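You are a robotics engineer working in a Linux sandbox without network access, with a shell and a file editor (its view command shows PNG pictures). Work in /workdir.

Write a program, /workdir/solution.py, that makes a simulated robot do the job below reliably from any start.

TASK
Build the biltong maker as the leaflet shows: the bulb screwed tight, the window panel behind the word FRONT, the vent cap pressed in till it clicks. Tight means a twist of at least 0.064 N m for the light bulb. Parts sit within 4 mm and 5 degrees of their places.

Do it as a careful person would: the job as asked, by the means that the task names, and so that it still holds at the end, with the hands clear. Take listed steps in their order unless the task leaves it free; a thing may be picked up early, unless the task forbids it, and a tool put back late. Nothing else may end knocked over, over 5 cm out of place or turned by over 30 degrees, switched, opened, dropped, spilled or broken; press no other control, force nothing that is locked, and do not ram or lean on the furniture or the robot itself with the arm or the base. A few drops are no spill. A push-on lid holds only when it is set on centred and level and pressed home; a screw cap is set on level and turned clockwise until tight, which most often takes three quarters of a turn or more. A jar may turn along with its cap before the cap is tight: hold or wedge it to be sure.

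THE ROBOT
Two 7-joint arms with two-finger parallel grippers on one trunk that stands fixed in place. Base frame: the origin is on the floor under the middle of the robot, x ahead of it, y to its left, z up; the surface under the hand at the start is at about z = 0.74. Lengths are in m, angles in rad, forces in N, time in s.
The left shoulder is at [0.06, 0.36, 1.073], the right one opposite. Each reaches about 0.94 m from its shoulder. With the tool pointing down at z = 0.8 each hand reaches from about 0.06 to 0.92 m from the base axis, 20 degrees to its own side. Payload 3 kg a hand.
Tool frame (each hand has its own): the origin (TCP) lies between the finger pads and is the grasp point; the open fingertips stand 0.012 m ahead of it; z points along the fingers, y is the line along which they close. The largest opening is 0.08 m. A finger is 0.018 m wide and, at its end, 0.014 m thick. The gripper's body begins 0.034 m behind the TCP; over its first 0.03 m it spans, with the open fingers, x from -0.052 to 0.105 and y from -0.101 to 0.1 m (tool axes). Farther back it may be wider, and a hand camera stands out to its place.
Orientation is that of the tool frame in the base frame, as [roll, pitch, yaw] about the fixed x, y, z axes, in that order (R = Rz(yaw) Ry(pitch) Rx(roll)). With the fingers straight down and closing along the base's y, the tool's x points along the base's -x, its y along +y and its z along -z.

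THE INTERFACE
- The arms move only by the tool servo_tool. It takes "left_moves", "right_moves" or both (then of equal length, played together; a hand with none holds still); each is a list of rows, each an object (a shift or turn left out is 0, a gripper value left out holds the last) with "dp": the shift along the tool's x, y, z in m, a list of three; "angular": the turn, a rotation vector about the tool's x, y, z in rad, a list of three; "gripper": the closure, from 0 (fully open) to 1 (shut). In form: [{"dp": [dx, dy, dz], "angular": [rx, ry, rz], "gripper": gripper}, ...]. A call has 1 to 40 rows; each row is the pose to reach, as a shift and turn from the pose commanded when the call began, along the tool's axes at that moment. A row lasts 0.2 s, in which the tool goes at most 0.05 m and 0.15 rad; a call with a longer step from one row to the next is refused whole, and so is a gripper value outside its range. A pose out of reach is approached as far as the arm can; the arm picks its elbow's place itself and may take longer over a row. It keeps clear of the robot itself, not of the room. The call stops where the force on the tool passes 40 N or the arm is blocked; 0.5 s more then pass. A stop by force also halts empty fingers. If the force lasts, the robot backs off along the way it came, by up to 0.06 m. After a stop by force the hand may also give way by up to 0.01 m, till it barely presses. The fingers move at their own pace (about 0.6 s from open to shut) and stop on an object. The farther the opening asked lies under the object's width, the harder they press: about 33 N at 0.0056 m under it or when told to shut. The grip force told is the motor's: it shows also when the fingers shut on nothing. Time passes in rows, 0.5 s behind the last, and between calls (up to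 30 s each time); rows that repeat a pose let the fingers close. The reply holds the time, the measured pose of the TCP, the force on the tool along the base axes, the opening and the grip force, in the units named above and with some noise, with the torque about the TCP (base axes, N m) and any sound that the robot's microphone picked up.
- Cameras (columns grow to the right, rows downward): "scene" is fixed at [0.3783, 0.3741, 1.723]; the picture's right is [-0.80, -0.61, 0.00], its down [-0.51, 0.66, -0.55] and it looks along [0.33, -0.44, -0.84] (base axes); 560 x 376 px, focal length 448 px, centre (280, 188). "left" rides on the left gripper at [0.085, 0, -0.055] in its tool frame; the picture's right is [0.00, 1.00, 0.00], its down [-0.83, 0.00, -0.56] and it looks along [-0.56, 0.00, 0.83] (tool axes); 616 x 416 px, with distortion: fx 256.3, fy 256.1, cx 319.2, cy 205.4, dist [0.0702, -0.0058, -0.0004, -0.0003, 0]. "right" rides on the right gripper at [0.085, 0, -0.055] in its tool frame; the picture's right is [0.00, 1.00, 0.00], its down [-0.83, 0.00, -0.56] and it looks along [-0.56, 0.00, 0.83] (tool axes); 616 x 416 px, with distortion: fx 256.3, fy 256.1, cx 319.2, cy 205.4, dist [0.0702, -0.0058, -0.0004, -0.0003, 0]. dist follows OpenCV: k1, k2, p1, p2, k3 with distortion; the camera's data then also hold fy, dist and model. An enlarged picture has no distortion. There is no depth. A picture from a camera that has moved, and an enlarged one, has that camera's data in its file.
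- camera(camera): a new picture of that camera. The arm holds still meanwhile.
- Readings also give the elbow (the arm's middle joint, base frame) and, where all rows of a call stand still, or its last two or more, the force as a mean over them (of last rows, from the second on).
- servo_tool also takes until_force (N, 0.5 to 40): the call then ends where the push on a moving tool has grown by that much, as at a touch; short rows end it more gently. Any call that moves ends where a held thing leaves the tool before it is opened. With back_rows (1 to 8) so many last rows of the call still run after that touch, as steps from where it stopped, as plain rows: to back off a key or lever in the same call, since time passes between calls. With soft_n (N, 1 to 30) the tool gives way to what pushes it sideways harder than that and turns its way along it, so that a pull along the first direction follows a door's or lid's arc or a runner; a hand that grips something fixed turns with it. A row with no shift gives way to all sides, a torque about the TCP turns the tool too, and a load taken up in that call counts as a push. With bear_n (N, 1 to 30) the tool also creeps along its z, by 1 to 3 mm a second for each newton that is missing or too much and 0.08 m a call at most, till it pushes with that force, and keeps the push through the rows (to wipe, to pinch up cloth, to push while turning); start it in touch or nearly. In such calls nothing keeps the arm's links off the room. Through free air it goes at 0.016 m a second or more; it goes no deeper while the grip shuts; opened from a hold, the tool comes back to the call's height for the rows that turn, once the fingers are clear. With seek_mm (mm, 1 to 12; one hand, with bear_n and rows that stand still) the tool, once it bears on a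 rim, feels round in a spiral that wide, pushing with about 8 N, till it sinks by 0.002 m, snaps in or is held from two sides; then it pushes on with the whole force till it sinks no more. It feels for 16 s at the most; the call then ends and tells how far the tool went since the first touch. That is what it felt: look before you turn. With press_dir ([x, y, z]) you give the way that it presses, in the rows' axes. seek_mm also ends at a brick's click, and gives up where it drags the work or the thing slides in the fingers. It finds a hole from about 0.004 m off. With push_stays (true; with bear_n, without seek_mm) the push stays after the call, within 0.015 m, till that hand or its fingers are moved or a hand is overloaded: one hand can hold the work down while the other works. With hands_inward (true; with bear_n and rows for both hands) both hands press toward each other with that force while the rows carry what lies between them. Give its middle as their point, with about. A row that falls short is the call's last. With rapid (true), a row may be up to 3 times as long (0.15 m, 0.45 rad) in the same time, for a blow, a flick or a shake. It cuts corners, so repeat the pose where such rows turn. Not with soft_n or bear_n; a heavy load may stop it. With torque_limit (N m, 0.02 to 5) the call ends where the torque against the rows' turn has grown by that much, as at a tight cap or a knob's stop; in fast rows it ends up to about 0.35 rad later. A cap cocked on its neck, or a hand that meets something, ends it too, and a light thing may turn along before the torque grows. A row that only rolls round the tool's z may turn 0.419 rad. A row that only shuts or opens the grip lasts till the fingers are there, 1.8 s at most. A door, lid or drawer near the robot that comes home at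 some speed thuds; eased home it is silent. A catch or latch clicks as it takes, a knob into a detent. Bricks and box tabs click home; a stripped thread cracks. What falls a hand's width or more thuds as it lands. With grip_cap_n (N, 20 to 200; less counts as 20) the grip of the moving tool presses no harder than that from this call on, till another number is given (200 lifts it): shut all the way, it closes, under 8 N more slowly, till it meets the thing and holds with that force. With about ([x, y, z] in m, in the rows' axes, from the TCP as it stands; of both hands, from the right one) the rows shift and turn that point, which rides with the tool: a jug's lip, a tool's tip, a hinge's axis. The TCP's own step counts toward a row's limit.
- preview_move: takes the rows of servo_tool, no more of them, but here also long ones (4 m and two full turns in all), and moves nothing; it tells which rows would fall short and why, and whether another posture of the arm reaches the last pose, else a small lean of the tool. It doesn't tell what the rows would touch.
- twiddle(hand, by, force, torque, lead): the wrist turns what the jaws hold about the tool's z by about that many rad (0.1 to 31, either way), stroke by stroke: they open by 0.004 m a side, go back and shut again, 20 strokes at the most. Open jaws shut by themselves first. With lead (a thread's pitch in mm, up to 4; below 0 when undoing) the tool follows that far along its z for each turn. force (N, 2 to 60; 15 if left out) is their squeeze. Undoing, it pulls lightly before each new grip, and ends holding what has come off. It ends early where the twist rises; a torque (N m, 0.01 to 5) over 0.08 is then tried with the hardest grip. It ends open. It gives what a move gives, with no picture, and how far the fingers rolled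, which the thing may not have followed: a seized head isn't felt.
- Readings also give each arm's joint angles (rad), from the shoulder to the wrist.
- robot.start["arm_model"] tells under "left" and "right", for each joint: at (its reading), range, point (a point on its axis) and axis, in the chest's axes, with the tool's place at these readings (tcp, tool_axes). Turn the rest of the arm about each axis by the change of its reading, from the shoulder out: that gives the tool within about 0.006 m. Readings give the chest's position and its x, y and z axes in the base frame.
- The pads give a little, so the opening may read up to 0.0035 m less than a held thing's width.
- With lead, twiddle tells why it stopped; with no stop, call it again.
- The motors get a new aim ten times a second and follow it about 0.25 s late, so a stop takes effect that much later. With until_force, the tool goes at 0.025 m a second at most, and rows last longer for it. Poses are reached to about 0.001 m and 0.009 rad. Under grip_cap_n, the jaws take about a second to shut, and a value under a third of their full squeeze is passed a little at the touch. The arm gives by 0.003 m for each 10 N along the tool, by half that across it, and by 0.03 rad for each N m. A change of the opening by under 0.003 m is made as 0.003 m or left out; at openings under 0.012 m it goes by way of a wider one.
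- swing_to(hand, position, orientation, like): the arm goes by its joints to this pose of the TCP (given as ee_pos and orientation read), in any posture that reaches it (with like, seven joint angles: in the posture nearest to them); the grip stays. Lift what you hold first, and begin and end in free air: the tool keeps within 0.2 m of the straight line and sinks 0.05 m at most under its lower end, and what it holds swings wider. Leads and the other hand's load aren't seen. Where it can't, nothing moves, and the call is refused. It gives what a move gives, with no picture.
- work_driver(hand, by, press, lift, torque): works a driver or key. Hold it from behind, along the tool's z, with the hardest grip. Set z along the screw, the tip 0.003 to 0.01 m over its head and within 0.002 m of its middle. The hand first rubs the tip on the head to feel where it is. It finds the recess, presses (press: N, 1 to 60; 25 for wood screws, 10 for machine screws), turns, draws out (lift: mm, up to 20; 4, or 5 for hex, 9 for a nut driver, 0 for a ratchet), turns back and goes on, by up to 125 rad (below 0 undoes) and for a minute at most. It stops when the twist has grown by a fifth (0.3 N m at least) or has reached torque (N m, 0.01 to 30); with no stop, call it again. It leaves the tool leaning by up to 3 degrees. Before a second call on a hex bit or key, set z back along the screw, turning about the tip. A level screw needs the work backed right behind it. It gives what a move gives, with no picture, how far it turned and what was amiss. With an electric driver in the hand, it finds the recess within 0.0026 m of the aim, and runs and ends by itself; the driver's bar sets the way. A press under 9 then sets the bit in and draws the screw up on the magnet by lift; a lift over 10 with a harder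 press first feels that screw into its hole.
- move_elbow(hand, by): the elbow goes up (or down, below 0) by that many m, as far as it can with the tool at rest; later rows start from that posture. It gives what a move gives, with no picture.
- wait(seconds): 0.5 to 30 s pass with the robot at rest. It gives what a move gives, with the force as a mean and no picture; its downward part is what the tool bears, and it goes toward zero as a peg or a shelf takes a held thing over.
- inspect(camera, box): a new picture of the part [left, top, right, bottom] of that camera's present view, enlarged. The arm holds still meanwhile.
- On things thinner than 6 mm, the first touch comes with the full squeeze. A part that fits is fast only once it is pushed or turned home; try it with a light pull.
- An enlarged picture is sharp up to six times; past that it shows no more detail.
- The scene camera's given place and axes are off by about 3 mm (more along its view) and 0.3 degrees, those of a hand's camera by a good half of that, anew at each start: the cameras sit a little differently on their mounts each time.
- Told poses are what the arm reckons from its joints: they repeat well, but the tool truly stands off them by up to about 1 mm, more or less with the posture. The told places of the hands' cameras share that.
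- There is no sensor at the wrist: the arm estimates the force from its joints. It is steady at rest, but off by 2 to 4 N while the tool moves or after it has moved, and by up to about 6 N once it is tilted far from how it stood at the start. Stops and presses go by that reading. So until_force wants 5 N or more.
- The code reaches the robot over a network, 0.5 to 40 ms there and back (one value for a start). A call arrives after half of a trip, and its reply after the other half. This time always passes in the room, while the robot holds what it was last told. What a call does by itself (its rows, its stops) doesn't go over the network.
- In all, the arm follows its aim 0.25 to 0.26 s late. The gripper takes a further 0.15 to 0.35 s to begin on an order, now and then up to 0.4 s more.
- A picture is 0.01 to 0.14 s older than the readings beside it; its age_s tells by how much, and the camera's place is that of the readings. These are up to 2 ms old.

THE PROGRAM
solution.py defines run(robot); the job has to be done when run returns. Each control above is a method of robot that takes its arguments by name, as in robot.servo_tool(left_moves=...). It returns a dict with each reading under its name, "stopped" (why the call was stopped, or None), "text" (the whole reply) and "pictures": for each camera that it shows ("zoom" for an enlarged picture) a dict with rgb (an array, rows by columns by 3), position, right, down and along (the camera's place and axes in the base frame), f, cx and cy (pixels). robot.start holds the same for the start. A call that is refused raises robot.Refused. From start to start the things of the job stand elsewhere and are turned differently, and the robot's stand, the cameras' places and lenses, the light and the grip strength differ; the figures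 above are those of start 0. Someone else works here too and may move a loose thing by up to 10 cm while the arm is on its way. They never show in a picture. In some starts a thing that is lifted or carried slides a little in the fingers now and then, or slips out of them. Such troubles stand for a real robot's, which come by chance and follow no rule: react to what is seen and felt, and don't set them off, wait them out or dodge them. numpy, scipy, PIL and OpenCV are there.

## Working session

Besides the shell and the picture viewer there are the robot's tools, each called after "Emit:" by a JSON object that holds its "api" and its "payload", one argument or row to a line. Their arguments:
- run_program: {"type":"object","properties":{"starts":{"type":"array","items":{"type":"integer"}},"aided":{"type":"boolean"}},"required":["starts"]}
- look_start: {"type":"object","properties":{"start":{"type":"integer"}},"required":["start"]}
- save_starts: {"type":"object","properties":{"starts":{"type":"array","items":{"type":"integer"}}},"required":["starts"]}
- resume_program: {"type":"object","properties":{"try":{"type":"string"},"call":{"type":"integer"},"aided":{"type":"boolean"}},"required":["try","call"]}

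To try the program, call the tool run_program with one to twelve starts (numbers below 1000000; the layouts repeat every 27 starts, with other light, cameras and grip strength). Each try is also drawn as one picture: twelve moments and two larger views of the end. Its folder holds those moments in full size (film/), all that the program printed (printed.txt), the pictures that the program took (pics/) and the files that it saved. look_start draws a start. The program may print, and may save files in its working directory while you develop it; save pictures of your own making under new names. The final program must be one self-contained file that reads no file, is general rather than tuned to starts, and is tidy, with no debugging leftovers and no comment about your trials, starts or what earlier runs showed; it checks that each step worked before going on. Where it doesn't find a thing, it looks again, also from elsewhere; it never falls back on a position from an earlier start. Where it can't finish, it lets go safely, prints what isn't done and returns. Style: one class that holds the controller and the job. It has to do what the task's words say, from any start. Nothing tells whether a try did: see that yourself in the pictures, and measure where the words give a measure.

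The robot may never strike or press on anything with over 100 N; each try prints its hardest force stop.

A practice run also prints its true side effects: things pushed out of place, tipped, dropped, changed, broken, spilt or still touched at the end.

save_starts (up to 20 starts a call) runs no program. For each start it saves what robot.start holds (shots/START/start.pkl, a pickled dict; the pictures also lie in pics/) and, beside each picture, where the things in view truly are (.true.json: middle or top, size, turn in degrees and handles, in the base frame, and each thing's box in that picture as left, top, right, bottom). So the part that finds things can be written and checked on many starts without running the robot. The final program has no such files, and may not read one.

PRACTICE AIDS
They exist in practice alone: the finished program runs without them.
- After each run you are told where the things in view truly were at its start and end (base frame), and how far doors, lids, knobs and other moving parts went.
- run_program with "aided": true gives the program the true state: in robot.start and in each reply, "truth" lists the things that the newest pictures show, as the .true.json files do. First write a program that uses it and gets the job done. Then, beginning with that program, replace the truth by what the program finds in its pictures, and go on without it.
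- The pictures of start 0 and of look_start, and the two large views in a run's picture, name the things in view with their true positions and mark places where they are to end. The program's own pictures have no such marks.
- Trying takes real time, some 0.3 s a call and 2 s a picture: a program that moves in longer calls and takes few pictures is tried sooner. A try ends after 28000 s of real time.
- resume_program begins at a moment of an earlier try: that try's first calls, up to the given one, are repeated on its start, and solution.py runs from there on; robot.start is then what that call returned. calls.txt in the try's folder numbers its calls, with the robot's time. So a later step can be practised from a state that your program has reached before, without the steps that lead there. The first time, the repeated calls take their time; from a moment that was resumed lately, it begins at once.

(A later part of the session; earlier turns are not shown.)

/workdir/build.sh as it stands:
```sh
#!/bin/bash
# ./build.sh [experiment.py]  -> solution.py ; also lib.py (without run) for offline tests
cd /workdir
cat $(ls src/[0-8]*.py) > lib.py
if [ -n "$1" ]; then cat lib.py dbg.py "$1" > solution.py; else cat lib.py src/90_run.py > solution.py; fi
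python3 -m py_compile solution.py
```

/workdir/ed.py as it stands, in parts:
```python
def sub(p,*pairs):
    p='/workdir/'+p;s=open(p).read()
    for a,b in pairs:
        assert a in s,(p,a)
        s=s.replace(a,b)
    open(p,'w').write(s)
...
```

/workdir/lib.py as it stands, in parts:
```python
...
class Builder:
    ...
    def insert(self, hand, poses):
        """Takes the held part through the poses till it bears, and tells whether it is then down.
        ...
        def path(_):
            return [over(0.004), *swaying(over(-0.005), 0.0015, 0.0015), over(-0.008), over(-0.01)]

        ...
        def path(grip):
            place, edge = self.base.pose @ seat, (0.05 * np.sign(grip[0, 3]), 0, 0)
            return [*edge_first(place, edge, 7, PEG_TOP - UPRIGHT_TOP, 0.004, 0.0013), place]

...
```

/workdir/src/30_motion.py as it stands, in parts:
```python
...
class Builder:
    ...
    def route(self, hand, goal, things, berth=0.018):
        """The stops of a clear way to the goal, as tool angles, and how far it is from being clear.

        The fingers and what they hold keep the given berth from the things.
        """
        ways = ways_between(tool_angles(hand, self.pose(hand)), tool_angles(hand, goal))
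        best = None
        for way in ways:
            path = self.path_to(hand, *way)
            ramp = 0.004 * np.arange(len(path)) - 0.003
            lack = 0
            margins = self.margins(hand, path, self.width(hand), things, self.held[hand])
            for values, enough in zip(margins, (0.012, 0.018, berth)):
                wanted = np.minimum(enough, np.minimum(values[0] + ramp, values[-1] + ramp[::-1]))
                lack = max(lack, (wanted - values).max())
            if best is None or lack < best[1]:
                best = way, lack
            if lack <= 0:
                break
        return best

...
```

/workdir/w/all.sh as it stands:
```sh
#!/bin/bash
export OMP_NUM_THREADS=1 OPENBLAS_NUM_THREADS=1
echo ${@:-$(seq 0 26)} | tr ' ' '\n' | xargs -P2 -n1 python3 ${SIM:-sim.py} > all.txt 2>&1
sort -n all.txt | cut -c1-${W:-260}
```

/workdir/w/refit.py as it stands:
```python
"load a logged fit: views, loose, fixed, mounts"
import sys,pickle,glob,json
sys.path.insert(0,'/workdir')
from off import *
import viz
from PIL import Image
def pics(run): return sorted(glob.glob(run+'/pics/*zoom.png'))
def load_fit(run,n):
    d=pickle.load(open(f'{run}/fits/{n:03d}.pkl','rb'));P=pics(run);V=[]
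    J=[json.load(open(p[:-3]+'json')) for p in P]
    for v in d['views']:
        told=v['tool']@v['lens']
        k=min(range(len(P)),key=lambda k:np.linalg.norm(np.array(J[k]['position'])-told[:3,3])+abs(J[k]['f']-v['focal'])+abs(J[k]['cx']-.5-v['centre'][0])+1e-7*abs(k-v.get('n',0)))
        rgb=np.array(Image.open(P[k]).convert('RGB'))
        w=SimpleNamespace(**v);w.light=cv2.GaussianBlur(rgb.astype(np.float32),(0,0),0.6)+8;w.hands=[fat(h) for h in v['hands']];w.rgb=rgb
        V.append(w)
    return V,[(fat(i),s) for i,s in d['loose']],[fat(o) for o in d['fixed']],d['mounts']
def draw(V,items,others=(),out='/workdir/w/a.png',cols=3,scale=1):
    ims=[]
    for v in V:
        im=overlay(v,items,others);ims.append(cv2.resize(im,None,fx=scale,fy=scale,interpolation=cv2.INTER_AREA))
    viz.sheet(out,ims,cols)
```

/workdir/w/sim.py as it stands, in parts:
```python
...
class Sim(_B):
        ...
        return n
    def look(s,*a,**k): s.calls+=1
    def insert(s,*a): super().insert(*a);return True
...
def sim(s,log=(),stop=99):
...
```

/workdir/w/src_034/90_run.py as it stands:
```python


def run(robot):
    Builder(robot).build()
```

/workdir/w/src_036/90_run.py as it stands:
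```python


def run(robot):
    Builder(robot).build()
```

```bash
cd /workdir && cat dbg.py e10.py e12.py e17.py lg.sh lf.sh; cat sim.py 2>/dev/null | head -5; ls w | tr '\n' ' '; ls runs | tail -30 | tr '\n' ' '
```

```text
# ---- development only ----
import pickle, os, time, traceback
import builtins, sys
_file = open('log.txt', 'w', buffering=1)
_truth = open('truth.txt', 'w', buffering=1) if _file is not sys.stdout else sys.stdout
def print(*a, **k): builtins.print(*a, file=_file)
def say(*a): builtins.print(*a); print(*a)
def oops():
    print(traceback.format_exc()); builtins.print(traceback.format_exc().strip().split('\n')[-1])
np.set_printoptions(suppress=True, linewidth=200)
_log = {'n': 0, 'pics': 0}
def show(it):
    e = Rotation.from_matrix(it.pose[:3, :3]).as_euler('ZYX', degrees=True)
    return f"{it.kind} {np.round(it.pose[:3,3],4)} ypr {np.round(e,2)} q {it.quality:.2f}"
def mm(T):
    v = untwist(T); return f"{np.round(v[:3]*1e3,1)}mm {np.round(np.degrees(v[3:]),2)}deg"
def overlay(view, items, others):
    im = np.clip(view.light - 8, 0, 255).astype('u1'); eye = view.camera[:3, 3]
    for k, it in enumerate(items):
        lines = apply(it.pose, lines_of(it, eye))
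        if not len(lines): continue
        hid = hidden(eye, lines.mean(1), [*items, *others, *view.hands]) | (apply(inverse(view.camera), lines.mean(1))[:, 2] < 0.03)
        a = lines[:, 0] * .7 + lines[:, 1] * .3; b = lines[:, 0] * .3 + lines[:, 1] * .7
        for p, q in zip(project(view, a)[~hid], project(view, b)[~hid]):
            f = lambda x: tuple(np.clip(np.round(x * 16), -1e6, 1e6).astype(int).tolist())
            cv2.line(im, f(p), f(q), [(255,0,0),(0,255,0),(255,0,255),(255,255,0),(0,255,255)][k % 5], 1, cv2.LINE_AA, 4)
    return im
def slim(it):
    return dict(kind=it.kind, pose=it.pose.copy(), pivot=getattr(it, 'pivot', None), seat=getattr(it, 'seat', None), boxes=it.shape.boxes if it.kind == 'obstacle' else None)
def fat(d):
    if d['kind'] == 'obstacle': return obstacle(d['pose'], *d['boxes'])
    it = thing(d['kind'], d['pose'].copy()); it.pivot = d['pivot'].copy(); it.seat = d.get('seat'); return it
_Builder = Builder
def INJECT(b, hand): return np.eye(4)
class Builder(_Builder):
    def call(self, name, **a):
        self.calls = getattr(self, 'calls', 0) + 1; widths = {h: self.width(h) for h in HANDS if self.held[h]}
        try: r = super().call(name, **a)
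        except RuntimeError: print(f'   [{self.calls}] {name} LOST', self.now['stopped'], self.now['text'].count('heard'), self.sounds[-1:]); raise
        for h, w in widths.items():
            if abs(self.width(h) - w) > 0.0004: print(f'   [{self.calls}] {name} WIDTH {h} {w} -> {self.width(h)}')
        extra = [l for l in r['text'].split('\n') if l.strip() and not l.startswith(('t:', 'hardest', 'stops so', 'left_', 'right_', 'chest', 'left joints', 'right joints', 'stopped in'))]
        if name != 'inspect' and (r['stopped'] or extra):
            h = a.get('hand') or ('left' if 'left_moves' in a else 'right')
            print(f'   [{self.calls}] {name} {h}: STOP={str(r["stopped"])[:75]} F={r[h+"_contact_force"]} w={r[h+"_width"]}', extra)
        if name == 'inspect': self.note_truth(r)
        return r
    def look(self, hand, points=None):
        v = super().look(hand, points); _log['pics'] += 1; v.n = _log['pics']; v.truth = self.now.get('truth'); return v
    def go(self, hand, goal, things):
        t = time.process_time(); super().go(hand, goal, things)
        print(f'  [{self.calls}] t={self.now["t"]:.0f} go {hand} {np.round(tool_angles(hand, goal), 2)} elbow y {self.now[hand+"_elbow"][1]:.2f} sw {57*linkage(self.models[hand], np.array(self.now[hand + "_joint angles"]))[2][3,2]:.0f} cpu {time.process_time()-t:.1f}')
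    def route(self, hand, goal, things, berth=0.018):
        r = super().route(hand, goal, things, berth)
        if r[1] > 0 and berth < 0.02: print('   route lack', hand, round(r[1], 4), np.round(tool_angles(hand, self.pose(hand)), 2), '->', np.round(tool_angles(hand, goal), 2))
        return r
    def refit(self, views, *loose, **k):
        _log['n'] += 1; n = _log['n']; items = [i for i, _ in loose]; before = [i.pose.copy() for i in items]
        os.makedirs('fits', exist_ok=True)
        pickle.dump(dict(views=[{**{a: b for a, b in vars(v).items() if a not in ('light', 'maps', 'hands')}, 'hands': [slim(h) for h in v.hands]} for v in views],
                         loose=[(slim(i), s) for i, s in loose], fixed=[slim(o) for o in self.others(*items)], mounts=dict(self.mounts)), open(f'fits/{n:03d}.pkl', 'wb'))
        ok = super().refit(views, *loose, **k)
        for i, b in zip(items, before): print(f'  [{self.calls}] fit{n} {show(i)} moved {mm(inverse(b) @ i.pose)}')
        ims = [overlay(v, items, self.others(*items)) for v in views[-3:]]; h = min(i.shape[0] for i in ims)
        cv2.imwrite(f'fits/{n:03d}.jpg', np.hstack([i[:h] for i in ims])[..., ::-1], [1, 88])
        return ok
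    def dump(self, name='state.pkl'):
        pickle.dump(dict(things=[{**slim(t), 'extra': {k: v for k, v in vars(t).items() if k not in ('shape', 'pose', 'pivot', 'kind')}} for t in self.things], room=[slim(t) for t in self.room], mounts=self.mounts,
                         start={k: v for k, v in self.now.items() if k != 'pictures'}, calls=self.calls, base_start=self.base_start, views=getattr(self,'views',[]) if name in ('s0.pkl','s1.pkl') else [], lenses=self.lenses,
                         held={h: next((k for k, t in enumerate(self.things) if t is i), None) for h, i in self.held.items()}), open(name, 'wb'))
    def load(self, name):
        d = pickle.load(open(name, 'rb')); self.things = [fat(t) for t in d['things']]; self.room = [fat(t) for t in d['room']]; self.mounts = d['mounts']
        for t, e in zip(self.things, d['things']): vars(t).update(e['extra'])
        self.base = self.all_of('base')[0]; self.calls = d['calls']; self.views = d.get('views', []); self.base_start = d.get('base_start', self.base.pose)
        self.held = {h: None if k is None else self.things[k] for h, k in d.get('held', dict.fromkeys(HANDS)).items()}
    def plan(self, item, way, things):
        t = time.process_time(); p = super().plan(item, way, things)
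        g = lambda G: np.round(np.r_[G[:3, 3] * 1e3, tool_angles('right', G)[3:]]).astype(int).tolist()
        print(f'PLAN {item.kind} cost {p.cost:.2f} {p.giver} {g(p.first)}' + (f' -> {p.hand} {g(p.grip)}' if p.hand != p.giver else ''), 'spin', round(heading(p.spin)), f'cpu {time.process_time()-t:.1f}')
        return p
    def grasp(self, hand, item, grip, sigma):
        super().grasp(hand, item, grip, sigma); print(f'  [{self.calls}] GRIP {item.kind} w {self.width(hand)} f {self.now[hand + "_finger_force"]}')
    def sight(self, hand, *a):
        ok = super().sight(hand, *a) or 'ok'; it = self.held[hand]; print(f'  [{self.calls}] SIGHT {it.kind} {ok} q {it.quality:.2f} slid', mm(inverse(it.pivot) @ it.grip)); return ok
    def insert(self, hand, poses):
        poses = [p @ INJECT(self, hand) for p in poses]; r = super().insert(hand, poses); print(f'  [{self.calls}] insert -> {r}', mm(inverse(poses[-1]) @ self.held[hand].pose)); return r
    def seated(self, item, anchors):
        ok = super().seated(item, anchors); found = inverse(self.base.pose) @ item.pose
        seat = min((s @ p for s in item.seats for p in HANDLING[item.kind].spins), key=lambda pose: np.abs(pose - found).sum())
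        print('CONFIRM', item.kind, ok, mm(inverse(seat) @ found), f'q {item.quality:.2f}'); return ok
    def succeeds(self, action, *a):
        try: action(*a)
        except (RuntimeError, self.robot.Refused) as e:
            say(f'TROUBLE [{self.calls}]', e); print(''.join(traceback.format_tb(e.__traceback__)[1:-1])); self.troubles = getattr(self, 'troubles', 0) + 1
            self.dump(f'fail{self.troubles}.pkl'); return False
        return True
    def follow_up(self, item, views, dropped=False):
        if dropped: self.keep_search(item, views)
        before = item.pose; ok = super().follow_up(item, views, dropped)
        if not ok or item.pose is not before: print(f'  [{self.calls}] follow_up', ok, show(item), 'moved', mm(inverse(before) @ item.pose))
        return ok
    def keep_search(self, item, views):
        n = self.searches = getattr(self, 'searches', 0) + 1; self.dump(f'search{n}.pkl')
        pickle.dump(dict(item=[t is item for t in self.things].index(True), views=[{**{a: b for a, b in vars(v).items() if a not in ('light', 'maps', 'hands')}, 'hands': [slim(h) for h in v.hands]} for v in views]), open(f'search{n}v.pkl', 'wb'))
        print(f'  [{self.calls}] SEARCH {n} {item.kind}')
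    def note_truth(self, r):
        known = self.__dict__.setdefault('truth', [])
        for t in r.get('truth', []):
            if not any(u['name'] == t['name'] and np.linalg.norm(np.subtract(u['centre'], t['centre'])) < 0.002 and abs((u['tilt'] or 0) - (t['tilt'] or 0)) < 2 for u in known):
                known.append(t); builtins.print(f'[{self.calls}]', t['name'], t['centre'], 'yaw', t['yaw'], 'tilt', t['tilt'], file=_truth)
    def mark(self, name):
        self.dump(name + '.pkl'); print(f'==== {name} call {self.calls} t={self.now["t"]:.0f}')
NAMES = 'survey clear room0 room1 room2 near bulb tight pan back window g0 g1 r0 r1 r2 lid cap press'.split()
def all_steps(b, first=0):
    "pairs of step and part, with their numbers"
    if first <= 0: yield 0, b.survey, None
    if first <= 5:
        for k, (step, part) in enumerate(b.preparations(), 1):
            if k >= first: yield k, step, part
    for k, (_, step, kind) in enumerate(b.steps(), 6):
        if k >= first: yield k, step, b.loose(kind)
def job(b, first=0, last=99, go_on=False):
    try:
        failed = []
        for k, step, part in all_steps(b, first):
            if k > last: return
            if not b.attempt(step, part):
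                say('FAILED', NAMES[k]); failed.append(NAMES[k])
                if go_on and part and part.kind == 'rod': b.things = b.others(part)
                elif not 0 < k < 6: break
            b.mark('s%d' % k); print('====', NAMES[k])
        for hand in HANDS: b.succeeds(b.park, hand)
        say('failed:', failed, f'calls {b.calls} t {b.now["t"]:.0f}')
    except Exception: oops(); b.dump('crash.pkl')
def resume(robot, path):
    d = pickle.load(open(path, 'rb')); first = pickle.load(open('/workdir/shots/0/start.pkl', 'rb'))
    class R:
        start = {**d['start'], **robot.start, 'pictures': d.get('lenses', first['pictures'])}
        def __getattr__(s, k): return getattr(robot, k)
    b = Builder(R()); b.load(path); return b
def run(robot):
    b=Builder(robot); b.rise(); job(b)
RUN,K='028_start27',10
def run(robot):
    job(resume(robot,f'/workdir/runs/{RUN}/s{K}.pkl'),K+1)
_B2 = Builder
class Builder(_B2):
    "lets rods and the cap go once each, somewhere on the way, to try the recovery"
    def grasp(self, hand, item, *a):
        super().grasp(hand, item, *a)
        self.fuse = None
        if item.kind in ('rod', 'cap') and item.seats and not getattr(item, 'tested', False):
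            item.tested = True; self.fuse = int(self.rng.integers(14, 75))
    def follow(self, hand, path, **k):
        if self.held[hand] and getattr(self, 'fuse', None) is not None:
            if self.fuse <= len(path):
                n, self.fuse, item = self.fuse, None, self.held[hand]
                super().follow(hand, path[:n], **k); w = self.width(hand)
                say(f'LET GO [{self.calls}]', item.kind, np.round(self.on_base(item), 3), round(wrap(heading(item.pose) - heading(self.base.pose), 180)))
                self.forget_hold(hand); self.set_width(hand, w + 0.016); raise RuntimeError('let go')
            self.fuse -= len(path)
        return super().follow(hand, path, **k)
def run(robot):
    b=Builder(robot); b.rng=np.random.default_rng(int(robot.start['pictures']['scene']['rgb'].sum())); b.rise(); job(b, go_on=True)
#!/bin/bash
# short view of a log: lg.sh run [from-pattern]
grep -v "^    \|^  File\| fit[0-9]* " /workdir/runs/$1/log.txt | sed 's/  */ /g; s/\[ /[/g' | cut -c1-${W:-170} | awk -v p="${2:-.}" '$0~p{f=1} f'
#!/bin/bash
# lf.sh RUN from to : log between two call numbers, with truth
( sed 's/  */ /g; s/\[ /[/g; s/ \]/]/g' /workdir/runs/$1/log.txt | grep "^ \[\|^PLAN\|^CONF\|^TROU" | grep -v " go \|^PLAN rod" | awk -F'[][]' '/^ \[/{n=$2} {print n+0"\t"$0}'; awk -F'[][]' '{print $2-0.5"\t  TRUE"$0}' /workdir/runs/$1/truth.txt ) | sort -s -n -k1,1 | awk -F'\t' -v a=$2 -v b=$3 '$1>=a&&$1<=b{print $2}' | sed 's/stopped in row/row/; s/the force on the tool changed by as much as//; s/ moved.*//' | cut -c1-${W:-130}
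a.png a1.py a2.py a3.py a4.py a5.py a6.py a7.py a8.py a8.txt a9.py all.sh all.txt all_out.txt b.png b1.py b2.py b3.py col.py d1.txt d2.txt data.py dry.py edit1.py edit10.py edit2.py edit3.py edit4.py edit5.py edit6.py edit7.py edit8.py edit9.py ik.py lay.py lay2.py links.py mounts.pkl ov27_0.png ov27_1.png ov27_2.png ov27_3.png ov33_0.png ov33_1.png ov33_2.png ov33_3.png ov34_0.png ov34_1.png ov34_2.png ov34_3.png pv.py refit.py s1.txt s2.txt sim.py src_030 src_031 src_032 src_032pre src_034 src_036 t.py t1.py t2.py t3.py t4.py t5.py t6.py t7.py v.png 032_start67 032_start68 032_start69 032_start70 032_start71 032_start72 032_start73 033_start73 034_start74 034_start75 034_start76 034_start77 034_start78 034_start79 034_start80 034_start81 034_start82 034_start83 034_start84 034_start85 035_start81 036_start85 037_start86 037_start87 037_start88 037_start89 037_start90 037_start91 037_start92 037_start93 
```

```bash
cd /workdir/w && (time ./all.sh) 2>&1 | cut -c1-220
```

```text
                         ~~~^^^
                         ~~~^^^
                         ~~~^^^
                         ~~~^^^
                         ~~~^^^
                         ~~~^^^
                         ~~~^^^
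                         ~~~^^^
                         ~~~^^^
                         ~~~^^^
                         ~~~^^^
                         ~~~^^^
                         ~~~^^^
                         ~~~^^^
                         ~~~^^^
                         ~~~^^^
                         ~~~^^^
                         ~~~^^^
                         ~~~^^^
                         ~~~^^^
                         ~~~^^^
                         ~~~^^^
                         ~~~^^^
                         ~~~^^^
                         ~~~^^^
                         ~~~^^^
         ~^^^^^^^^^^^^^^^^^^^^^^^^^^^
         ~^^^^^^^^^^^^^^^^^^^^^^^^^^^
         ~^^^^^^^^^^^^^^^^^^^^^^^^^^^
         ~^^^^^^^^^^^^^^^^^^^^^^^^^^^
         ~^^^^^^^^^^^^^^^^^^^^^^^^^^^
         ~^^^^^^^^^^^^^^^^^^^^^^^^^^^
         ~^^^^^^^^^^^^^^^^^^^^^^^^^^^
         ~^^^^^^^^^^^^^^^^^^^^^^^^^^^
         ~^^^^^^^^^^^^^^^^^^^^^^^^^^^
         ~^^^^^^^^^^^^^^^^^^^^^^^^^^^
         ~^^^^^^^^^^^^^^^^^^^^^^^^^^^
         ~^^^^^^^^^^^^^^^^^^^^^^^^^^^
         ~^^^^^^^^^^^^^^^^^^^^^^^^^^^
         ~^^^^^^^^^^^^^^^^^^^^^^^^^^^
         ~^^^^^^^^^^^^^^^^^^^^^^^^^^^
         ~^^^^^^^^^^^^^^^^^^^^^^^^^^^
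         ~^^^^^^^^^^^^^^^^^^^^^^^^^^^
         ~^^^^^^^^^^^^^^^^^^^^^^^^^^^
         ~^^^^^^^^^^^^^^^^^^^^^^^^^^^
         ~^^^^^^^^^^^^^^^^^^^^^^^^^^^
         ~^^^^^^^^^^^^^^^^^^^^^^^^^^^
         ~^^^^^^^^^^^^^^^^^^^^^^^^^^^
         ~^^^^^^^^^^^^^^^^^^^^^^^^^^^
         ~^^^^^^^^^^^^^^^^^^^^^^^^^^^
         ~^^^^^^^^^^^^^^^^^^^^^^^^^^^
         ~^^^^^^^^^^^^^^^^^^^^^^^^^^^
    for s in map(int,a): sim(s)
    for s in map(int,a): sim(s)
    for s in map(int,a): sim(s)
    for s in map(int,a): sim(s)
    for s in map(int,a): sim(s)
    for s in map(int,a): sim(s)
    for s in map(int,a): sim(s)
    for s in map(int,a): sim(s)
    for s in map(int,a): sim(s)
    for s in map(int,a): sim(s)
    for s in map(int,a): sim(s)
    for s in map(int,a): sim(s)
    for s in map(int,a): sim(s)
    for s in map(int,a): sim(s)
    for s in map(int,a): sim(s)
    for s in map(int,a): sim(s)
    for s in map(int,a): sim(s)
    for s in map(int,a): sim(s)
    for s in map(int,a): sim(s)
    for s in map(int,a): sim(s)
    for s in map(int,a): sim(s)
    for s in map(int,a): sim(s)
    for s in map(int,a): sim(s)
    for s in map(int,a): sim(s)
    for s in map(int,a): sim(s)
    for s in map(int,a): sim(s)
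    r=super().vantage(*a,**k);s.say('vantage cost',round(r[1],2));return r
    r=super().vantage(*a,**k);s.say('vantage cost',round(r[1],2));return r
    r=super().vantage(*a,**k);s.say('vantage cost',round(r[1],2));return r
    r=super().vantage(*a,**k);s.say('vantage cost',round(r[1],2));return r
    r=super().vantage(*a,**k);s.say('vantage cost',round(r[1],2));return r
    r=super().vantage(*a,**k);s.say('vantage cost',round(r[1],2));return r
    r=super().vantage(*a,**k);s.say('vantage cost',round(r[1],2));return r
    r=super().vantage(*a,**k);s.say('vantage cost',round(r[1],2));return r
    r=super().vantage(*a,**k);s.say('vantage cost',round(r[1],2));return r
    r=super().vantage(*a,**k);s.say('vantage cost',round(r[1],2));return r
    r=super().vantage(*a,**k);s.say('vantage cost',round(r[1],2));return r
    r=super().vantage(*a,**k);s.say('vantage cost',round(r[1],2));return r
    r=super().vantage(*a,**k);s.say('vantage cost',round(r[1],2));return r
    r=super().vantage(*a,**k);s.say('vantage cost',round(r[1],2));return r
    r=super().vantage(*a,**k);s.say('vantage cost',round(r[1],2));return r
    r=super().vantage(*a,**k);s.say('vantage cost',round(r[1],2));return r
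    r=super().vantage(*a,**k);s.say('vantage cost',round(r[1],2));return r
    r=super().vantage(*a,**k);s.say('vantage cost',round(r[1],2));return r
    r=super().vantage(*a,**k);s.say('vantage cost',round(r[1],2));return r
    r=super().vantage(*a,**k);s.say('vantage cost',round(r[1],2));return r
    r=super().vantage(*a,**k);s.say('vantage cost',round(r[1],2));return r
    r=super().vantage(*a,**k);s.say('vantage cost',round(r[1],2));return r
    r=super().vantage(*a,**k);s.say('vantage cost',round(r[1],2));return r
    r=super().vantage(*a,**k);s.say('vantage cost',round(r[1],2));return r
    r=super().vantage(*a,**k);s.say('vantage cost',round(r[1],2));return r
    r=super().vantage(*a,**k);s.say('vantage cost',round(r[1],2));return r
    try: f(*([part] if part else []))
    try: f(*([part] if part else []))
    try: f(*([part] if part else []))
    try: f(*([part] if part else []))
    try: f(*([part] if part else []))
    try: f(*([part] if part else []))
    try: f(*([part] if part else []))
    try: f(*([part] if part else []))
    try: f(*([part] if part else []))
    try: f(*([part] if part else []))
    try: f(*([part] if part else []))
    try: f(*([part] if part else []))
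    try: f(*([part] if part else []))
    try: f(*([part] if part else []))
    try: f(*([part] if part else []))
    try: f(*([part] if part else []))
    try: f(*([part] if part else []))
    try: f(*([part] if part else []))
    try: f(*([part] if part else []))
    try: f(*([part] if part else []))
    try: f(*([part] if part else []))
    try: f(*([part] if part else []))
    try: f(*([part] if part else []))
    try: f(*([part] if part else []))
    try: f(*([part] if part else []))
    try: f(*([part] if part else []))
  File "/workdir/w/sim.py", line 102, in <module>
  File "/workdir/w/sim.py", line 102, in <module>
  File "/workdir/w/sim.py", line 102, in <module>
  File "/workdir/w/sim.py", line 102, in <module>
  File "/workdir/w/sim.py", line 102, in <module>
  File "/workdir/w/sim.py", line 102, in <module>
  File "/workdir/w/sim.py", line 102, in <module>
  File "/workdir/w/sim.py", line 102, in <module>
  File "/workdir/w/sim.py", line 102, in <module>
  File "/workdir/w/sim.py", line 102, in <module>
  File "/workdir/w/sim.py", line 102, in <module>
  File "/workdir/w/sim.py", line 102, in <module>
  File "/workdir/w/sim.py", line 102, in <module>
  File "/workdir/w/sim.py", line 102, in <module>
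  File "/workdir/w/sim.py", line 102, in <module>
  File "/workdir/w/sim.py", line 102, in <module>
  File "/workdir/w/sim.py", line 102, in <module>
  File "/workdir/w/sim.py", line 102, in <module>
  File "/workdir/w/sim.py", line 102, in <module>
  File "/workdir/w/sim.py", line 102, in <module>
  File "/workdir/w/sim.py", line 102, in <module>
  File "/workdir/w/sim.py", line 102, in <module>
  File "/workdir/w/sim.py", line 102, in <module>
  File "/workdir/w/sim.py", line 102, in <module>
  File "/workdir/w/sim.py", line 102, in <module>
  File "/workdir/w/sim.py", line 102, in <module>
  File "/workdir/w/sim.py", line 70, in vantage
  File "/workdir/w/sim.py", line 70, in vantage
  File "/workdir/w/sim.py", line 70, in vantage
  File "/workdir/w/sim.py", line 70, in vantage
  File "/workdir/w/sim.py", line 70, in vantage
  File "/workdir/w/sim.py", line 70, in vantage
  File "/workdir/w/sim.py", line 70, in vantage
  File "/workdir/w/sim.py", line 70, in vantage
  File "/workdir/w/sim.py", line 70, in vantage
  File "/workdir/w/sim.py", line 70, in vantage
  File "/workdir/w/sim.py", line 70, in vantage
  File "/workdir/w/sim.py", line 70, in vantage
  File "/workdir/w/sim.py", line 70, in vantage
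  File "/workdir/w/sim.py", line 70, in vantage
  File "/workdir/w/sim.py", line 70, in vantage
  File "/workdir/w/sim.py", line 70, in vantage
  File "/workdir/w/sim.py", line 70, in vantage
  File "/workdir/w/sim.py", line 70, in vantage
  File "/workdir/w/sim.py", line 70, in vantage
  File "/workdir/w/sim.py", line 70, in vantage
  File "/workdir/w/sim.py", line 70, in vantage
  File "/workdir/w/sim.py", line 70, in vantage
  File "/workdir/w/sim.py", line 70, in vantage
  File "/workdir/w/sim.py", line 70, in vantage
  File "/workdir/w/sim.py", line 70, in vantage
  File "/workdir/w/sim.py", line 70, in vantage
  File "/workdir/w/sim.py", line 88, in sim
  File "/workdir/w/sim.py", line 88, in sim
  File "/workdir/w/sim.py", line 88, in sim
  File "/workdir/w/sim.py", line 88, in sim
  File "/workdir/w/sim.py", line 88, in sim
  File "/workdir/w/sim.py", line 88, in sim
  File "/workdir/w/sim.py", line 88, in sim
  File "/workdir/w/sim.py", line 88, in sim
  File "/workdir/w/sim.py", line 88, in sim
  File "/workdir/w/sim.py", line 88, in sim
  File "/workdir/w/sim.py", line 88, in sim
  File "/workdir/w/sim.py", line 88, in sim
  File "/workdir/w/sim.py", line 88, in sim
  File "/workdir/w/sim.py", line 88, in sim
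  File "/workdir/w/sim.py", line 88, in sim
  File "/workdir/w/sim.py", line 88, in sim
  File "/workdir/w/sim.py", line 88, in sim
  File "/workdir/w/sim.py", line 88, in sim
  File "/workdir/w/sim.py", line 88, in sim
  File "/workdir/w/sim.py", line 88, in sim
  File "/workdir/w/sim.py", line 88, in sim
  File "/workdir/w/sim.py", line 88, in sim
  File "/workdir/w/sim.py", line 88, in sim
  File "/workdir/w/sim.py", line 88, in sim
  File "/workdir/w/sim.py", line 88, in sim
  File "/workdir/w/sim.py", line 88, in sim
  File "sol", line 1324, in vantage
  File "sol", line 1324, in vantage
  File "sol", line 1324, in vantage
  File "sol", line 1324, in vantage
  File "sol", line 1324, in vantage
  File "sol", line 1324, in vantage
  File "sol", line 1324, in vantage
  File "sol", line 1324, in vantage
  File "sol", line 1324, in vantage
  File "sol", line 1324, in vantage
  File "sol", line 1324, in vantage
  File "sol", line 1324, in vantage
  File "sol", line 1324, in vantage
  File "sol", line 1324, in vantage
  File "sol", line 1324, in vantage
  File "sol", line 1324, in vantage
  File "sol", line 1324, in vantage
  File "sol", line 1324, in vantage
  File "sol", line 1324, in vantage
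  File "sol", line 1324, in vantage
  File "sol", line 1324, in vantage
  File "sol", line 1324, in vantage
  File "sol", line 1324, in vantage
  File "sol", line 1324, in vantage
  File "sol", line 1324, in vantage
  File "sol", line 1324, in vantage
  File "sol", line 1342, in observe
  File "sol", line 1342, in observe
  File "sol", line 1342, in observe
  File "sol", line 1342, in observe
  File "sol", line 1342, in observe
  File "sol", line 1342, in observe
  File "sol", line 1342, in observe
  File "sol", line 1342, in observe
  File "sol", line 1342, in observe
  File "sol", line 1342, in observe
  File "sol", line 1342, in observe
  File "sol", line 1342, in observe
  File "sol", line 1342, in observe
  File "sol", line 1342, in observe
  File "sol", line 1342, in observe
  File "sol", line 1342, in observe
  File "sol", line 1342, in observe
  File "sol", line 1342, in observe
  File "sol", line 1342, in observe
  File "sol", line 1342, in observe
  File "sol", line 1342, in observe
  File "sol", line 1342, in observe
  File "sol", line 1342, in observe
  File "sol", line 1342, in observe
  File "sol", line 1342, in observe
  File "sol", line 1342, in observe
  File "sol", line 1716, in sight
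  File "sol", line 1716, in sight
  File "sol", line 1716, in sight
  File "sol", line 1716, in sight
  File "sol", line 1716, in sight
  File "sol", line 1716, in sight
  File "sol", line 1716, in sight
  File "sol", line 1716, in sight
  File "sol", line 1716, in sight
  File "sol", line 1716, in sight
  File "sol", line 1716, in sight
  File "sol", line 1716, in sight
  File "sol", line 1716, in sight
  File "sol", line 1716, in sight
  File "sol", line 1716, in sight
  File "sol", line 1716, in sight
  File "sol", line 1716, in sight
  File "sol", line 1716, in sight
  File "sol", line 1716, in sight
  File "sol", line 1716, in sight
  File "sol", line 1716, in sight
  File "sol", line 1716, in sight
  File "sol", line 1716, in sight
  File "sol", line 1716, in sight
  File "sol", line 1716, in sight
  File "sol", line 1716, in sight
  File "sol", line 1755, in install
  File "sol", line 1755, in install
  File "sol", line 1755, in install
  File "sol", line 1755, in install
  File "sol", line 1755, in install
  File "sol", line 1755, in install
  File "sol", line 1755, in install
  File "sol", line 1755, in install
  File "sol", line 1755, in install
  File "sol", line 1755, in install
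  File "sol", line 1755, in install
  File "sol", line 1755, in install
  File "sol", line 1755, in install
  File "sol", line 1755, in install
  File "sol", line 1755, in install
  File "sol", line 1755, in install
  File "sol", line 1755, in install
  File "sol", line 1755, in install
  File "sol", line 1755, in install
  File "sol", line 1755, in install
  File "sol", line 1755, in install
  File "sol", line 1755, in install
  File "sol", line 1755, in install
  File "sol", line 1755, in install
  File "sol", line 1755, in install
  File "sol", line 1755, in install
  File "sol", line 1842, in set_bulb
  File "sol", line 1842, in set_bulb
  File "sol", line 1842, in set_bulb
  File "sol", line 1842, in set_bulb
  File "sol", line 1842, in set_bulb
  File "sol", line 1842, in set_bulb
  File "sol", line 1842, in set_bulb
  File "sol", line 1842, in set_bulb
  File "sol", line 1842, in set_bulb
  File "sol", line 1842, in set_bulb
  File "sol", line 1842, in set_bulb
  File "sol", line 1842, in set_bulb
  File "sol", line 1842, in set_bulb
  File "sol", line 1842, in set_bulb
  File "sol", line 1842, in set_bulb
  File "sol", line 1842, in set_bulb
  File "sol", line 1842, in set_bulb
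  File "sol", line 1842, in set_bulb
  File "sol", line 1842, in set_bulb
  File "sol", line 1842, in set_bulb
  File "sol", line 1842, in set_bulb
  File "sol", line 1842, in set_bulb
  File "sol", line 1842, in set_bulb
  File "sol", line 1842, in set_bulb
  File "sol", line 1842, in set_bulb
  File "sol", line 1842, in set_bulb
AttributeError: 'NoneType' object has no attribute 'camera'
AttributeError: 'NoneType' object has no attribute 'camera'
AttributeError: 'NoneType' object has no attribute 'camera'
AttributeError: 'NoneType' object has no attribute 'camera'
AttributeError: 'NoneType' object has no attribute 'camera'
AttributeError: 'NoneType' object has no attribute 'camera'
AttributeError: 'NoneType' object has no attribute 'camera'
AttributeError: 'NoneType' object has no attribute 'camera'
AttributeError: 'NoneType' object has no attribute 'camera'
AttributeError: 'NoneType' object has no attribute 'camera'
AttributeError: 'NoneType' object has no attribute 'camera'
AttributeError: 'NoneType' object has no attribute 'camera'
AttributeError: 'NoneType' object has no attribute 'camera'
AttributeError: 'NoneType' object has no attribute 'camera'
AttributeError: 'NoneType' object has no attribute 'camera'
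AttributeError: 'NoneType' object has no attribute 'camera'
AttributeError: 'NoneType' object has no attribute 'camera'
AttributeError: 'NoneType' object has no attribute 'camera'
AttributeError: 'NoneType' object has no attribute 'camera'
AttributeError: 'NoneType' object has no attribute 'camera'
AttributeError: 'NoneType' object has no attribute 'camera'
AttributeError: 'NoneType' object has no attribute 'camera'
AttributeError: 'NoneType' object has no attribute 'camera'
AttributeError: 'NoneType' object has no attribute 'camera'
AttributeError: 'NoneType' object has no attribute 'camera'
AttributeError: 'NoneType' object has no attribute 'camera'
Traceback (most recent call last):
Traceback (most recent call last):
Traceback (most recent call last):
Traceback (most recent call last):
Traceback (most recent call last):
Traceback (most recent call last):
Traceback (most recent call last):
Traceback (most recent call last):
Traceback (most recent call last):
Traceback (most recent call last):
Traceback (most recent call last):
Traceback (most recent call last):
Traceback (most recent call last):
Traceback (most recent call last):
Traceback (most recent call last):
Traceback (most recent call last):
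Traceback (most recent call last):
Traceback (most recent call last):
Traceback (most recent call last):
Traceback (most recent call last):
Traceback (most recent call last):
Traceback (most recent call last):
Traceback (most recent call last):
Traceback (most recent call last):
Traceback (most recent call last):
Traceback (most recent call last):

real	3m14.342s
user	5m54.650s
sys	0m22.072s
```

```bash
cd /workdir/w && sed -i 's/    def look(s,\*a,\*\*k): s.calls+=1/    def look(s,hand,*a,**k): s.calls+=1;return SimpleNamespace(camera=s.pose(hand)@CAMERA)\n    def fit_held(s,hand,views,*anchors): s.refit(views,(s.held[hand],0),*anchors)/' sim.py && cat > all.sh <<'E'
#!/bin/bash
cd /workdir/w
export OMP_NUM_THREADS=1 OPENBLAS_NUM_THREADS=1
echo ${@:-$(seq 0 26)} | tr ' ' '\n' | xargs -P2 -n1 python3 ${SIM:-sim.py} > all.txt 2>all_err.txt
sort -n all.txt | cut -c1-${W:-220}; grep Error all_err.txt | sort | uniq -c | head -5
E
OMP_NUM_THREADS=1 python3 sim.py 5 - 1 2 2>&1 | cut -c1-260 | tail -30; cat dry.py | head -40
```

```text
    PLAN rod 0.37 left [0, 0, 6, -90, 0, 0] left [0, 0, 6, -90, 0, 0]
    PLAN rod 0.0 left [0, 0, -1, -90, 0, 0] left [0, 0, -1, -90, 0, 0]
    PLAN rod 0.03 left [0, 0, -1, -90, 0, 0] left [0, 0, -1, -90, 0, 0]
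    PLAN rod 1.46 right [0, -60, 6, 90, 0, 0] right [0, -60, 6, 90, 0, 0]
    PLAN rod 0.93 left [0, -90, 6, -90, 0, 0] left [0, -90, 6, -90, 0, 0]
    PLAN rod 0.39 right [0, 0, 6, 90, 0, 0] right [0, 0, 6, 90, 0, 0]
    PLAN rod 1.25 left [0, -90, 6, -90, 0, 0] left [0, -90, 6, -90, 0, 0]
    PLAN rod 1.25 left [0, -90, 6, -90, 0, 0] left [0, -90, 6, -90, 0, 0]
    go right [ 0.55 -0.3   1.2   0.    0.   -0.  ] -> [ 0.52 -0.45  1.2   0.    0.   -0.  ]
       sw 2 [-0.07 -0.29 -0.1   2.06 -0.03  1.38 -0.17] cpu 0.1
    go left [ 0.6   0.15  1.2   0.    0.   -0.  ] -> [  0.46  -0.24   0.82 -92.     0.    -0.  ]
       sw -16 [ 0.7   0.89  0.36  1.43 -0.36  0.89 -0.43] cpu 0.1
    swing left 0
    go left [  0.46  -0.24   0.8  -92.     0.    -0.  ] -> [ 0.48  0.29  0.78 90.    0.   -0.  ]
      route lack 0.011 [[0.46, -0.24, 0.97, -92.0, 0.0, -0.0], [0.47, 0.29, 0.97, 90.0, 0.0, -0.0]] [ 82  85  83  76 104 131 126 122 118 115 112 110 108 105  88  72  57  42  27  23  23  23] [50 50 50 50 50 50 50 50 50 50 50 50 50 50 48 29 22 21 21  7  7  8] [1
      route lack 0.011 [[0.46, -0.24, 0.97, -92.0, 0.0, -0.0], [0.47, 0.29, 0.97, 90.0, 0.0, -0.0]] [ 82  85  83  76 104 131 126 122 118 115 112 110 108 105  88  72  57  42  27  23  23  23] [50 50 50 50 50 50 50 50 50 50 50 50 50 50 48 29 22 21 21  7  7  8] [1
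      route lack 0.011 [[0.46, -0.24, 0.97, -92.0, 0.0, -0.0], [0.47, 0.29, 0.97, 90.0, 0.0, -0.0]] [ 82  85  83  76 104 131 126 122 118 115 112 110 108 105  88  72  57  42  27  23  23  23] [50 50 50 50 50 50 50 50 50 50 50 50 50 50 48 29 22 21 21  7  7  8] [2
 5 [ 0.695 -0.12 ] FAIL 2 room0 the left hand finds no clear way calls 12 swings 1 t 21 cpu 22 {} []
"plans all steps on the true layouts, moving nothing"
from refit import *
MISS={1:(.745,.03),10:(.795,-.12),11:(.795,.03),12:(.745,-.02),22:(.695,.03),24:(.695,-.12)}
def world(s,cls=None):
    T={}
    for f in glob.glob(f'/workdir/shots/{s}/pics/*.true.json'):
        for t in json.load(open(f))['things']: T[(t['name'],tuple(t['centre']))]=t
    g=lambda n:sorted([t for k,t in T.items() if k[0]==n],key=lambda t:t['centre'][1])
    st=pickle.load(open(f'/workdir/shots/{s}/start.pkl','rb'));b=(cls or Builder)(Fake(st));b.calls=0
    P=lambda t,z,dy=90:shift(*t['centre'][:2],z)@turn('z',wrap(t['yaw']+dy,180))
    bx,by=MISS.get(s) or g('grooved base')[0]['centre'][:2]
    b.base=thing('base',shift(bx,by,TABLE));b.things=[b.base]
    for n,k,z in(('vented lid','lid',0),('drip pan','pan',0),('light bulb','bulb',.004),('vent cap','cap',0)):
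        b.things.append(thing(k,P(g(n)[0],TABLE+z)))
    rest=P(g('rod rest')[0],TABLE) if g('rod rest') else shift(bx-.168,by,TABLE)
    b.things.append(thing('rest',rest));rods=[thing('rod',P(t,t['centre'][2])) for t in g('hanging rod')]
    for x in(0,-.035,.035):
        p=rest@shift(x,0,ROD_ON_REST)
        if len(rods)<3 and all(np.linalg.norm(r.pose[:3,3]-p[:3,3])>.01 for r in rods): rods.append(thing('rod',p))
    b.things+=rods
    H=P(g('back panel')[0],TABLE,0)@shift(0,-0.078-0.0035,0);h=thing('holder',H);b.things.append(h)
    for i,k in enumerate(('gauze','window','gauze','back')): b.things.append(thing(k,H@shift(0,SLOT_PITCH*(i-1.5),SLOT_FLOOR)@turn('x',-1.7)))
    b.room.append(obstacle(np.eye(4),box((-1,2),(by+.645,2),(0,2)),*[box((bx+.18+l,2),(by-.5,by),(0,TABLE+z)) for l,z in((0,.1),(.02,.2),(.04,.28))]))
    b.room.append(obstacle(b.all_of('bulb')[0].pose,*disc_boxes(0.02,(-0.004,0.02))))
    b.views=(bx,by);b.base_start=b.base.pose;return b
def plan_view(views,name,h,grid):
    bx,by=views
    return ((grid[...,0]>bx-.257)&(np.abs(grid[...,1]-by)<.655))*1.
import off;off.plan_view=plan_view
```

```bash
cd /workdir && cat > w/edit11.py <<'E'
import sys; sys.path.insert(0,'/workdir')
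from ed import *
sub('/workdir/src/30_motion.py',
("""                lack = max(lack, (wanted - values).max())
""","""                lack = max(lack, ((wanted - values) * np.where(values > 0.003, 0.5, 1)).max())
"""))
E
python3 w/edit11.py && ./build.sh && (time w/all.sh) 2>&1
```

```text
Traceback (most recent call last):
  File "/workdir/w/edit11.py", line 3, in <module>
    sub('/workdir/src/30_motion.py',
    ~~~^^^^^^^^^^^^^^^^^^^^^^^^^^^^^
  File "/workdir/ed.py", line 2, in sub
    p='/workdir/'+p;s=open(p).read()
                      ~~~~^^^
FileNotFoundError: [Errno 2] No such file or directory: '/workdir//workdir/src/30_motion.py'
```

```bash
cd /workdir && cat ed.py && sed -i "s#'/workdir/src/#'src/#" w/edit11.py && python3 w/edit11.py && ./build.sh && (time w/all.sh) 2>&1
```

```text
def sub(p,*pairs):
    p='/workdir/'+p;s=open(p).read()
    for a,b in pairs:
        assert a in s,(p,a)
        s=s.replace(a,b)
    open(p,'w').write(s)
def cut(p,a,b,new):
    "replace from the start of a up to the start of b (None: the end)"
    p='/workdir/'+p;s=open(p).read();i=s.index(a);j=len(s) if b is None else s.index(b,i+1)
    open(p,'w').write(s[:i]+new+s[j:])
Still running in the background as job /tmp/bash_jobs.1000/1e08692b305c (pid 11107).
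```

```bash
tail -n +12 /tmp/bash_jobs.1000/1e08692b305c/stdout; cat /tmp/bash_jobs.1000/1e08692b305c/stderr
```

```text
 1 [0.745 0.03 ] ok calls 316 swings 12 t 626 cpu 47 {} []
 2 [ 0.695 -0.12 ] ok calls 360 swings 12 t 694 cpu 79 {} []
 3 [ 0.695 -0.12 ] ok calls 335 swings 17 t 644 cpu 54 {} []
 4 [ 0.719 -0.07 ] ok calls 347 swings 8 t 680 cpu 51 {} []
 5 [ 0.695 -0.12 ] ok calls 353 swings 18 t 682 cpu 74 {} []
 6 [0.769 0.06 ] ok calls 370 swings 24 t 710 cpu 58 {} []
 7 [ 0.775 -0.104] ok calls 393 swings 14 t 745 cpu 55 {} []
 8 [ 0.695 -0.02 ] ok calls 315 swings 10 t 612 cpu 49 {} []
 9 [ 0.781 -0.108] ok calls 378 swings 16 t 721 cpu 53 {} []
10 [ 0.769 -0.138] ok calls 391 swings 26 t 730 cpu 82 {} []
11 [0.765 0.056] ok calls 357 swings 23 t 702 cpu 55 {} []
12 [ 0.745 -0.02 ] ok calls 338 swings 25 t 658 cpu 47 {} []
13 [ 0.745 -0.07 ] ok calls 336 swings 7 t 655 cpu 46 {} []
14 [ 0.719 -0.02 ] ok calls 335 swings 8 t 640 cpu 44 {} []
15 [ 0.767 -0.148] ok calls 403 swings 30 t 764 cpu 62 {} []
16 [ 0.745 -0.02 ] ok calls 334 swings 17 t 644 cpu 51 {} []
17 [0.695 0.03 ] FAIL 15 r2 the left hand finds no clear way calls 246 swings 8 t 488 cpu 78 {} []
18 [ 0.745 -0.07 ] ok calls 338 swings 6 t 666 cpu 46 {} []
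19 [ 0.695 -0.02 ] ok calls 315 swings 10 t 618 cpu 44 {} []
20 [ 0.695 -0.02 ] ok calls 318 swings 14 t 616 cpu 50 {} []
21 [ 0.745 -0.02 ] ok calls 358 swings 34 t 688 cpu 47 {} []
22 [0.695 0.03 ] FAIL 15 r2 the left hand finds no clear way calls 246 swings 11 t 487 cpu 63 {} []
23 [ 0.745 -0.02 ] ok calls 347 swings 20 t 674 cpu 48 {} []
24 [ 0.695 -0.12 ] ok calls 347 swings 25 t 655 cpu 55 {} []
25 [ 0.745 -0.02 ] ok calls 320 swings 16 t 617 cpu 50 {} []
26 [ 0.745 -0.12 ] ok calls 355 swings 13 t 681 cpu 51 {} []

real	12m58.734s
user	24m36.594s
sys	0m23.780s
```

```bash
cd /workdir/w && head -1 <(sort -n all.txt) | cut -c1-150; OMP_NUM_THREADS=1 python3 sim.py 17 - 2 3 4 15 2>&1 | cut -c1-400 | tail -24
```

```text
 0 [ 0.695 -0.12 ] ok calls 344 swings 13 t 668 cpu 50 {} []
      route lack 0.003 [[0.47, 0.04, 0.85, -80.0, 0.0, -0.0], [0.47, 0.36, 0.85, -90.0, 0.0, -0.0]] [83 79 75 70 67 63 49 43 52] [15 34 50 50 50 50 20 18 10] [29 45 36 30 29 29 30 30 42]
    go left [  0.56   0.04   0.82 -80.     0.    -0.  ] -> [  0.5    0.36   0.78 -90.     0.    -0.  ]
      route lack 0.004 [[0.52, 0.1, 0.94, -81.55, 0.0, -0.92], [0.43, 0.28, 0.86, -66.41, 0.0, 1.42]] [ 83  90 100  95  84  46   6  35  46] [15 34 50 50 50 50 50 26  6] [28 49 50 50 50 50 48 11  6]
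      route lack 0.003 [[0.47, 0.04, 0.85, -80.0, 0.0, -0.0], [0.47, 0.36, 0.85, -90.0, 0.0, -0.0]] [83 79 75 70 67 63 49 43 52] [15 34 50 50 50 50 20 18 10] [28 45 36 30 29 29 30 30 28]
      route lack 0.003 [[0.47, 0.04, 0.85, -80.0, 0.0, -0.0], [0.47, 0.36, 0.85, -90.0, 0.0, -0.0]] [83 79 75 70 67 63 49 43 52] [15 34 50 50 50 50 20 18 10] [29 45 36 30 29 29 30 30 42]
       sw -1 [-0.09  0.34  0.07  2.57 -0.11  0.23 -1.49] cpu 14.3
    PLAN rod 0.57 left [-3, 0, 6, 90, -25, 0] left [-3, 0, 6, 90, -25, 0]
      route lack 0.001 [[0.52, 0.08, 1.06, -44.31, -19.34, -12.14], [0.44, -0.05, 0.84, 51.48, -23.44, -18.52]] [ 55  73  91 109 127 148 168 167 152 137 120 103  85  68  53  39  24  10  20  34  48] [50 50 50 50 50 50 50 50 50 50 50 50 50 50 50 50 50 50 50 50 50] [41 41 40 43 50 50 50 50 50 50 50 50 50 50 50 50 50 50 50 50 50]
    go right [ 0.46 -0.13  1.13  5.    0.   41.  ] -> [ 0.52 -0.45  1.2   0.    0.   -0.  ]
       sw 9 [ 0.36 -0.34 -0.47  2.06 -0.15  1.39 -0.06] cpu 0.1
    go left [  0.67   0.03   1.03 -90.   -10.     0.  ] -> [  0.5    0.03   0.83 100.   -25.     0.  ]
      route lack 0.001 [[0.52, 0.08, 1.06, -44.31, -19.34, -12.14], [0.44, -0.05, 0.84, 51.48, -23.44, -18.52]] [ 55  73  91 109 127 148 168 167 152 137 120 103  85  68  53  39  24  10  20  34  48] [50 50 50 50 50 50 50 50 50 50 50 50 50 50 50 50 50 50 50 49 46] [41 41 40 43 50 50 50 50 50 50 50 50 50 50 50 37 36 35 35 34 33]
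      route lack 0.001 [[0.52, 0.08, 1.06, -44.31, -19.34, -12.14], [0.44, -0.05, 0.84, 51.48, -23.44, -18.52]] [ 55  73  91 109 127 148 168 167 152 137 120 103  85  68  53  39  24  10  20  34  48] [50 50 50 50 50 50 50 50 50 50 50 50 50 50 50 50 50 50 50 50 50] [41 41 40 43 50 50 50 50 50 50 50 50 50 50 50 50 50 50 50 50 50]
    swing left -5
    swing left -14
    swing left -20
       sw 34 [ 1.82  0.76 -0.96  2.33  0.89  0.24  1.95] cpu 8.7
      best_swing left 8 [0.01 0.  ] [ 1.82  0.76 -0.96  2.33  0.89  0.24  1.95] miss 0.0 [  0.52   0.03   0.82 100.   -25.     0.  ]
    swing left 32
    go left [  0.52   0.03   0.82 100.   -25.     0.  ] -> [  0.7    0.03   1.03 -90.    -5.    -0.  ]
      route lack 0.013 [[0.48, 0.1, 0.83, 17.17, -21.12, 2.54], [0.45, 0.05, 1.16, -20.6, -19.74, 2.04]] [ 55  44  33  22  -1  15  25  34  43  58  79 100 122 143 154 159 163 138 113  89  67] [18 26 29 36 41 44 48 50 50 50 50 50 50 50 50 50 50 50 50 50 50] [21 23 26 28 31 34 36 39 47 50 50 50 50 50 50 50 50 50 50 50 40]
      route lack 0.013 [[0.48, 0.1, 0.83, 17.17, -21.12, 2.54], [0.45, 0.05, 1.16, -20.6, -19.74, 2.04]] [ 55  44  33  22  -1  15  25  34  43  58  79 100 122 143 154 159 163 138 113  89  67] [18 26 29 36 41 44 48 50 50 50 50 50 50 50 50 50 50 50 50 50 50] [21 23 26 28 31 34 36 39 47 50 50 50 50 50 50 50 50 50 50 50 40]
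      route lack 0.013 [[0.48, 0.1, 0.83, 17.17, -21.12, 2.54], [0.45, 0.05, 1.16, -20.6, -19.74, 2.04]] [ 55  44  33  22  -1  15  25  34  43  58  79 100 122 143 154 159 163 138 113  89  67] [18 26 29 36 46 50 50 50 50 50 50 50 50 50 50 50 50 50 50 50 50] [45 46 42 45 48 46 49 46 47 50 50 50 50 50 50 50 50 50 50 50 40]
17 [0.695 0.03 ] FAIL 15 r2 the left hand finds no clear way calls 246 swings 8 t 488 cpu 89 {} []
```

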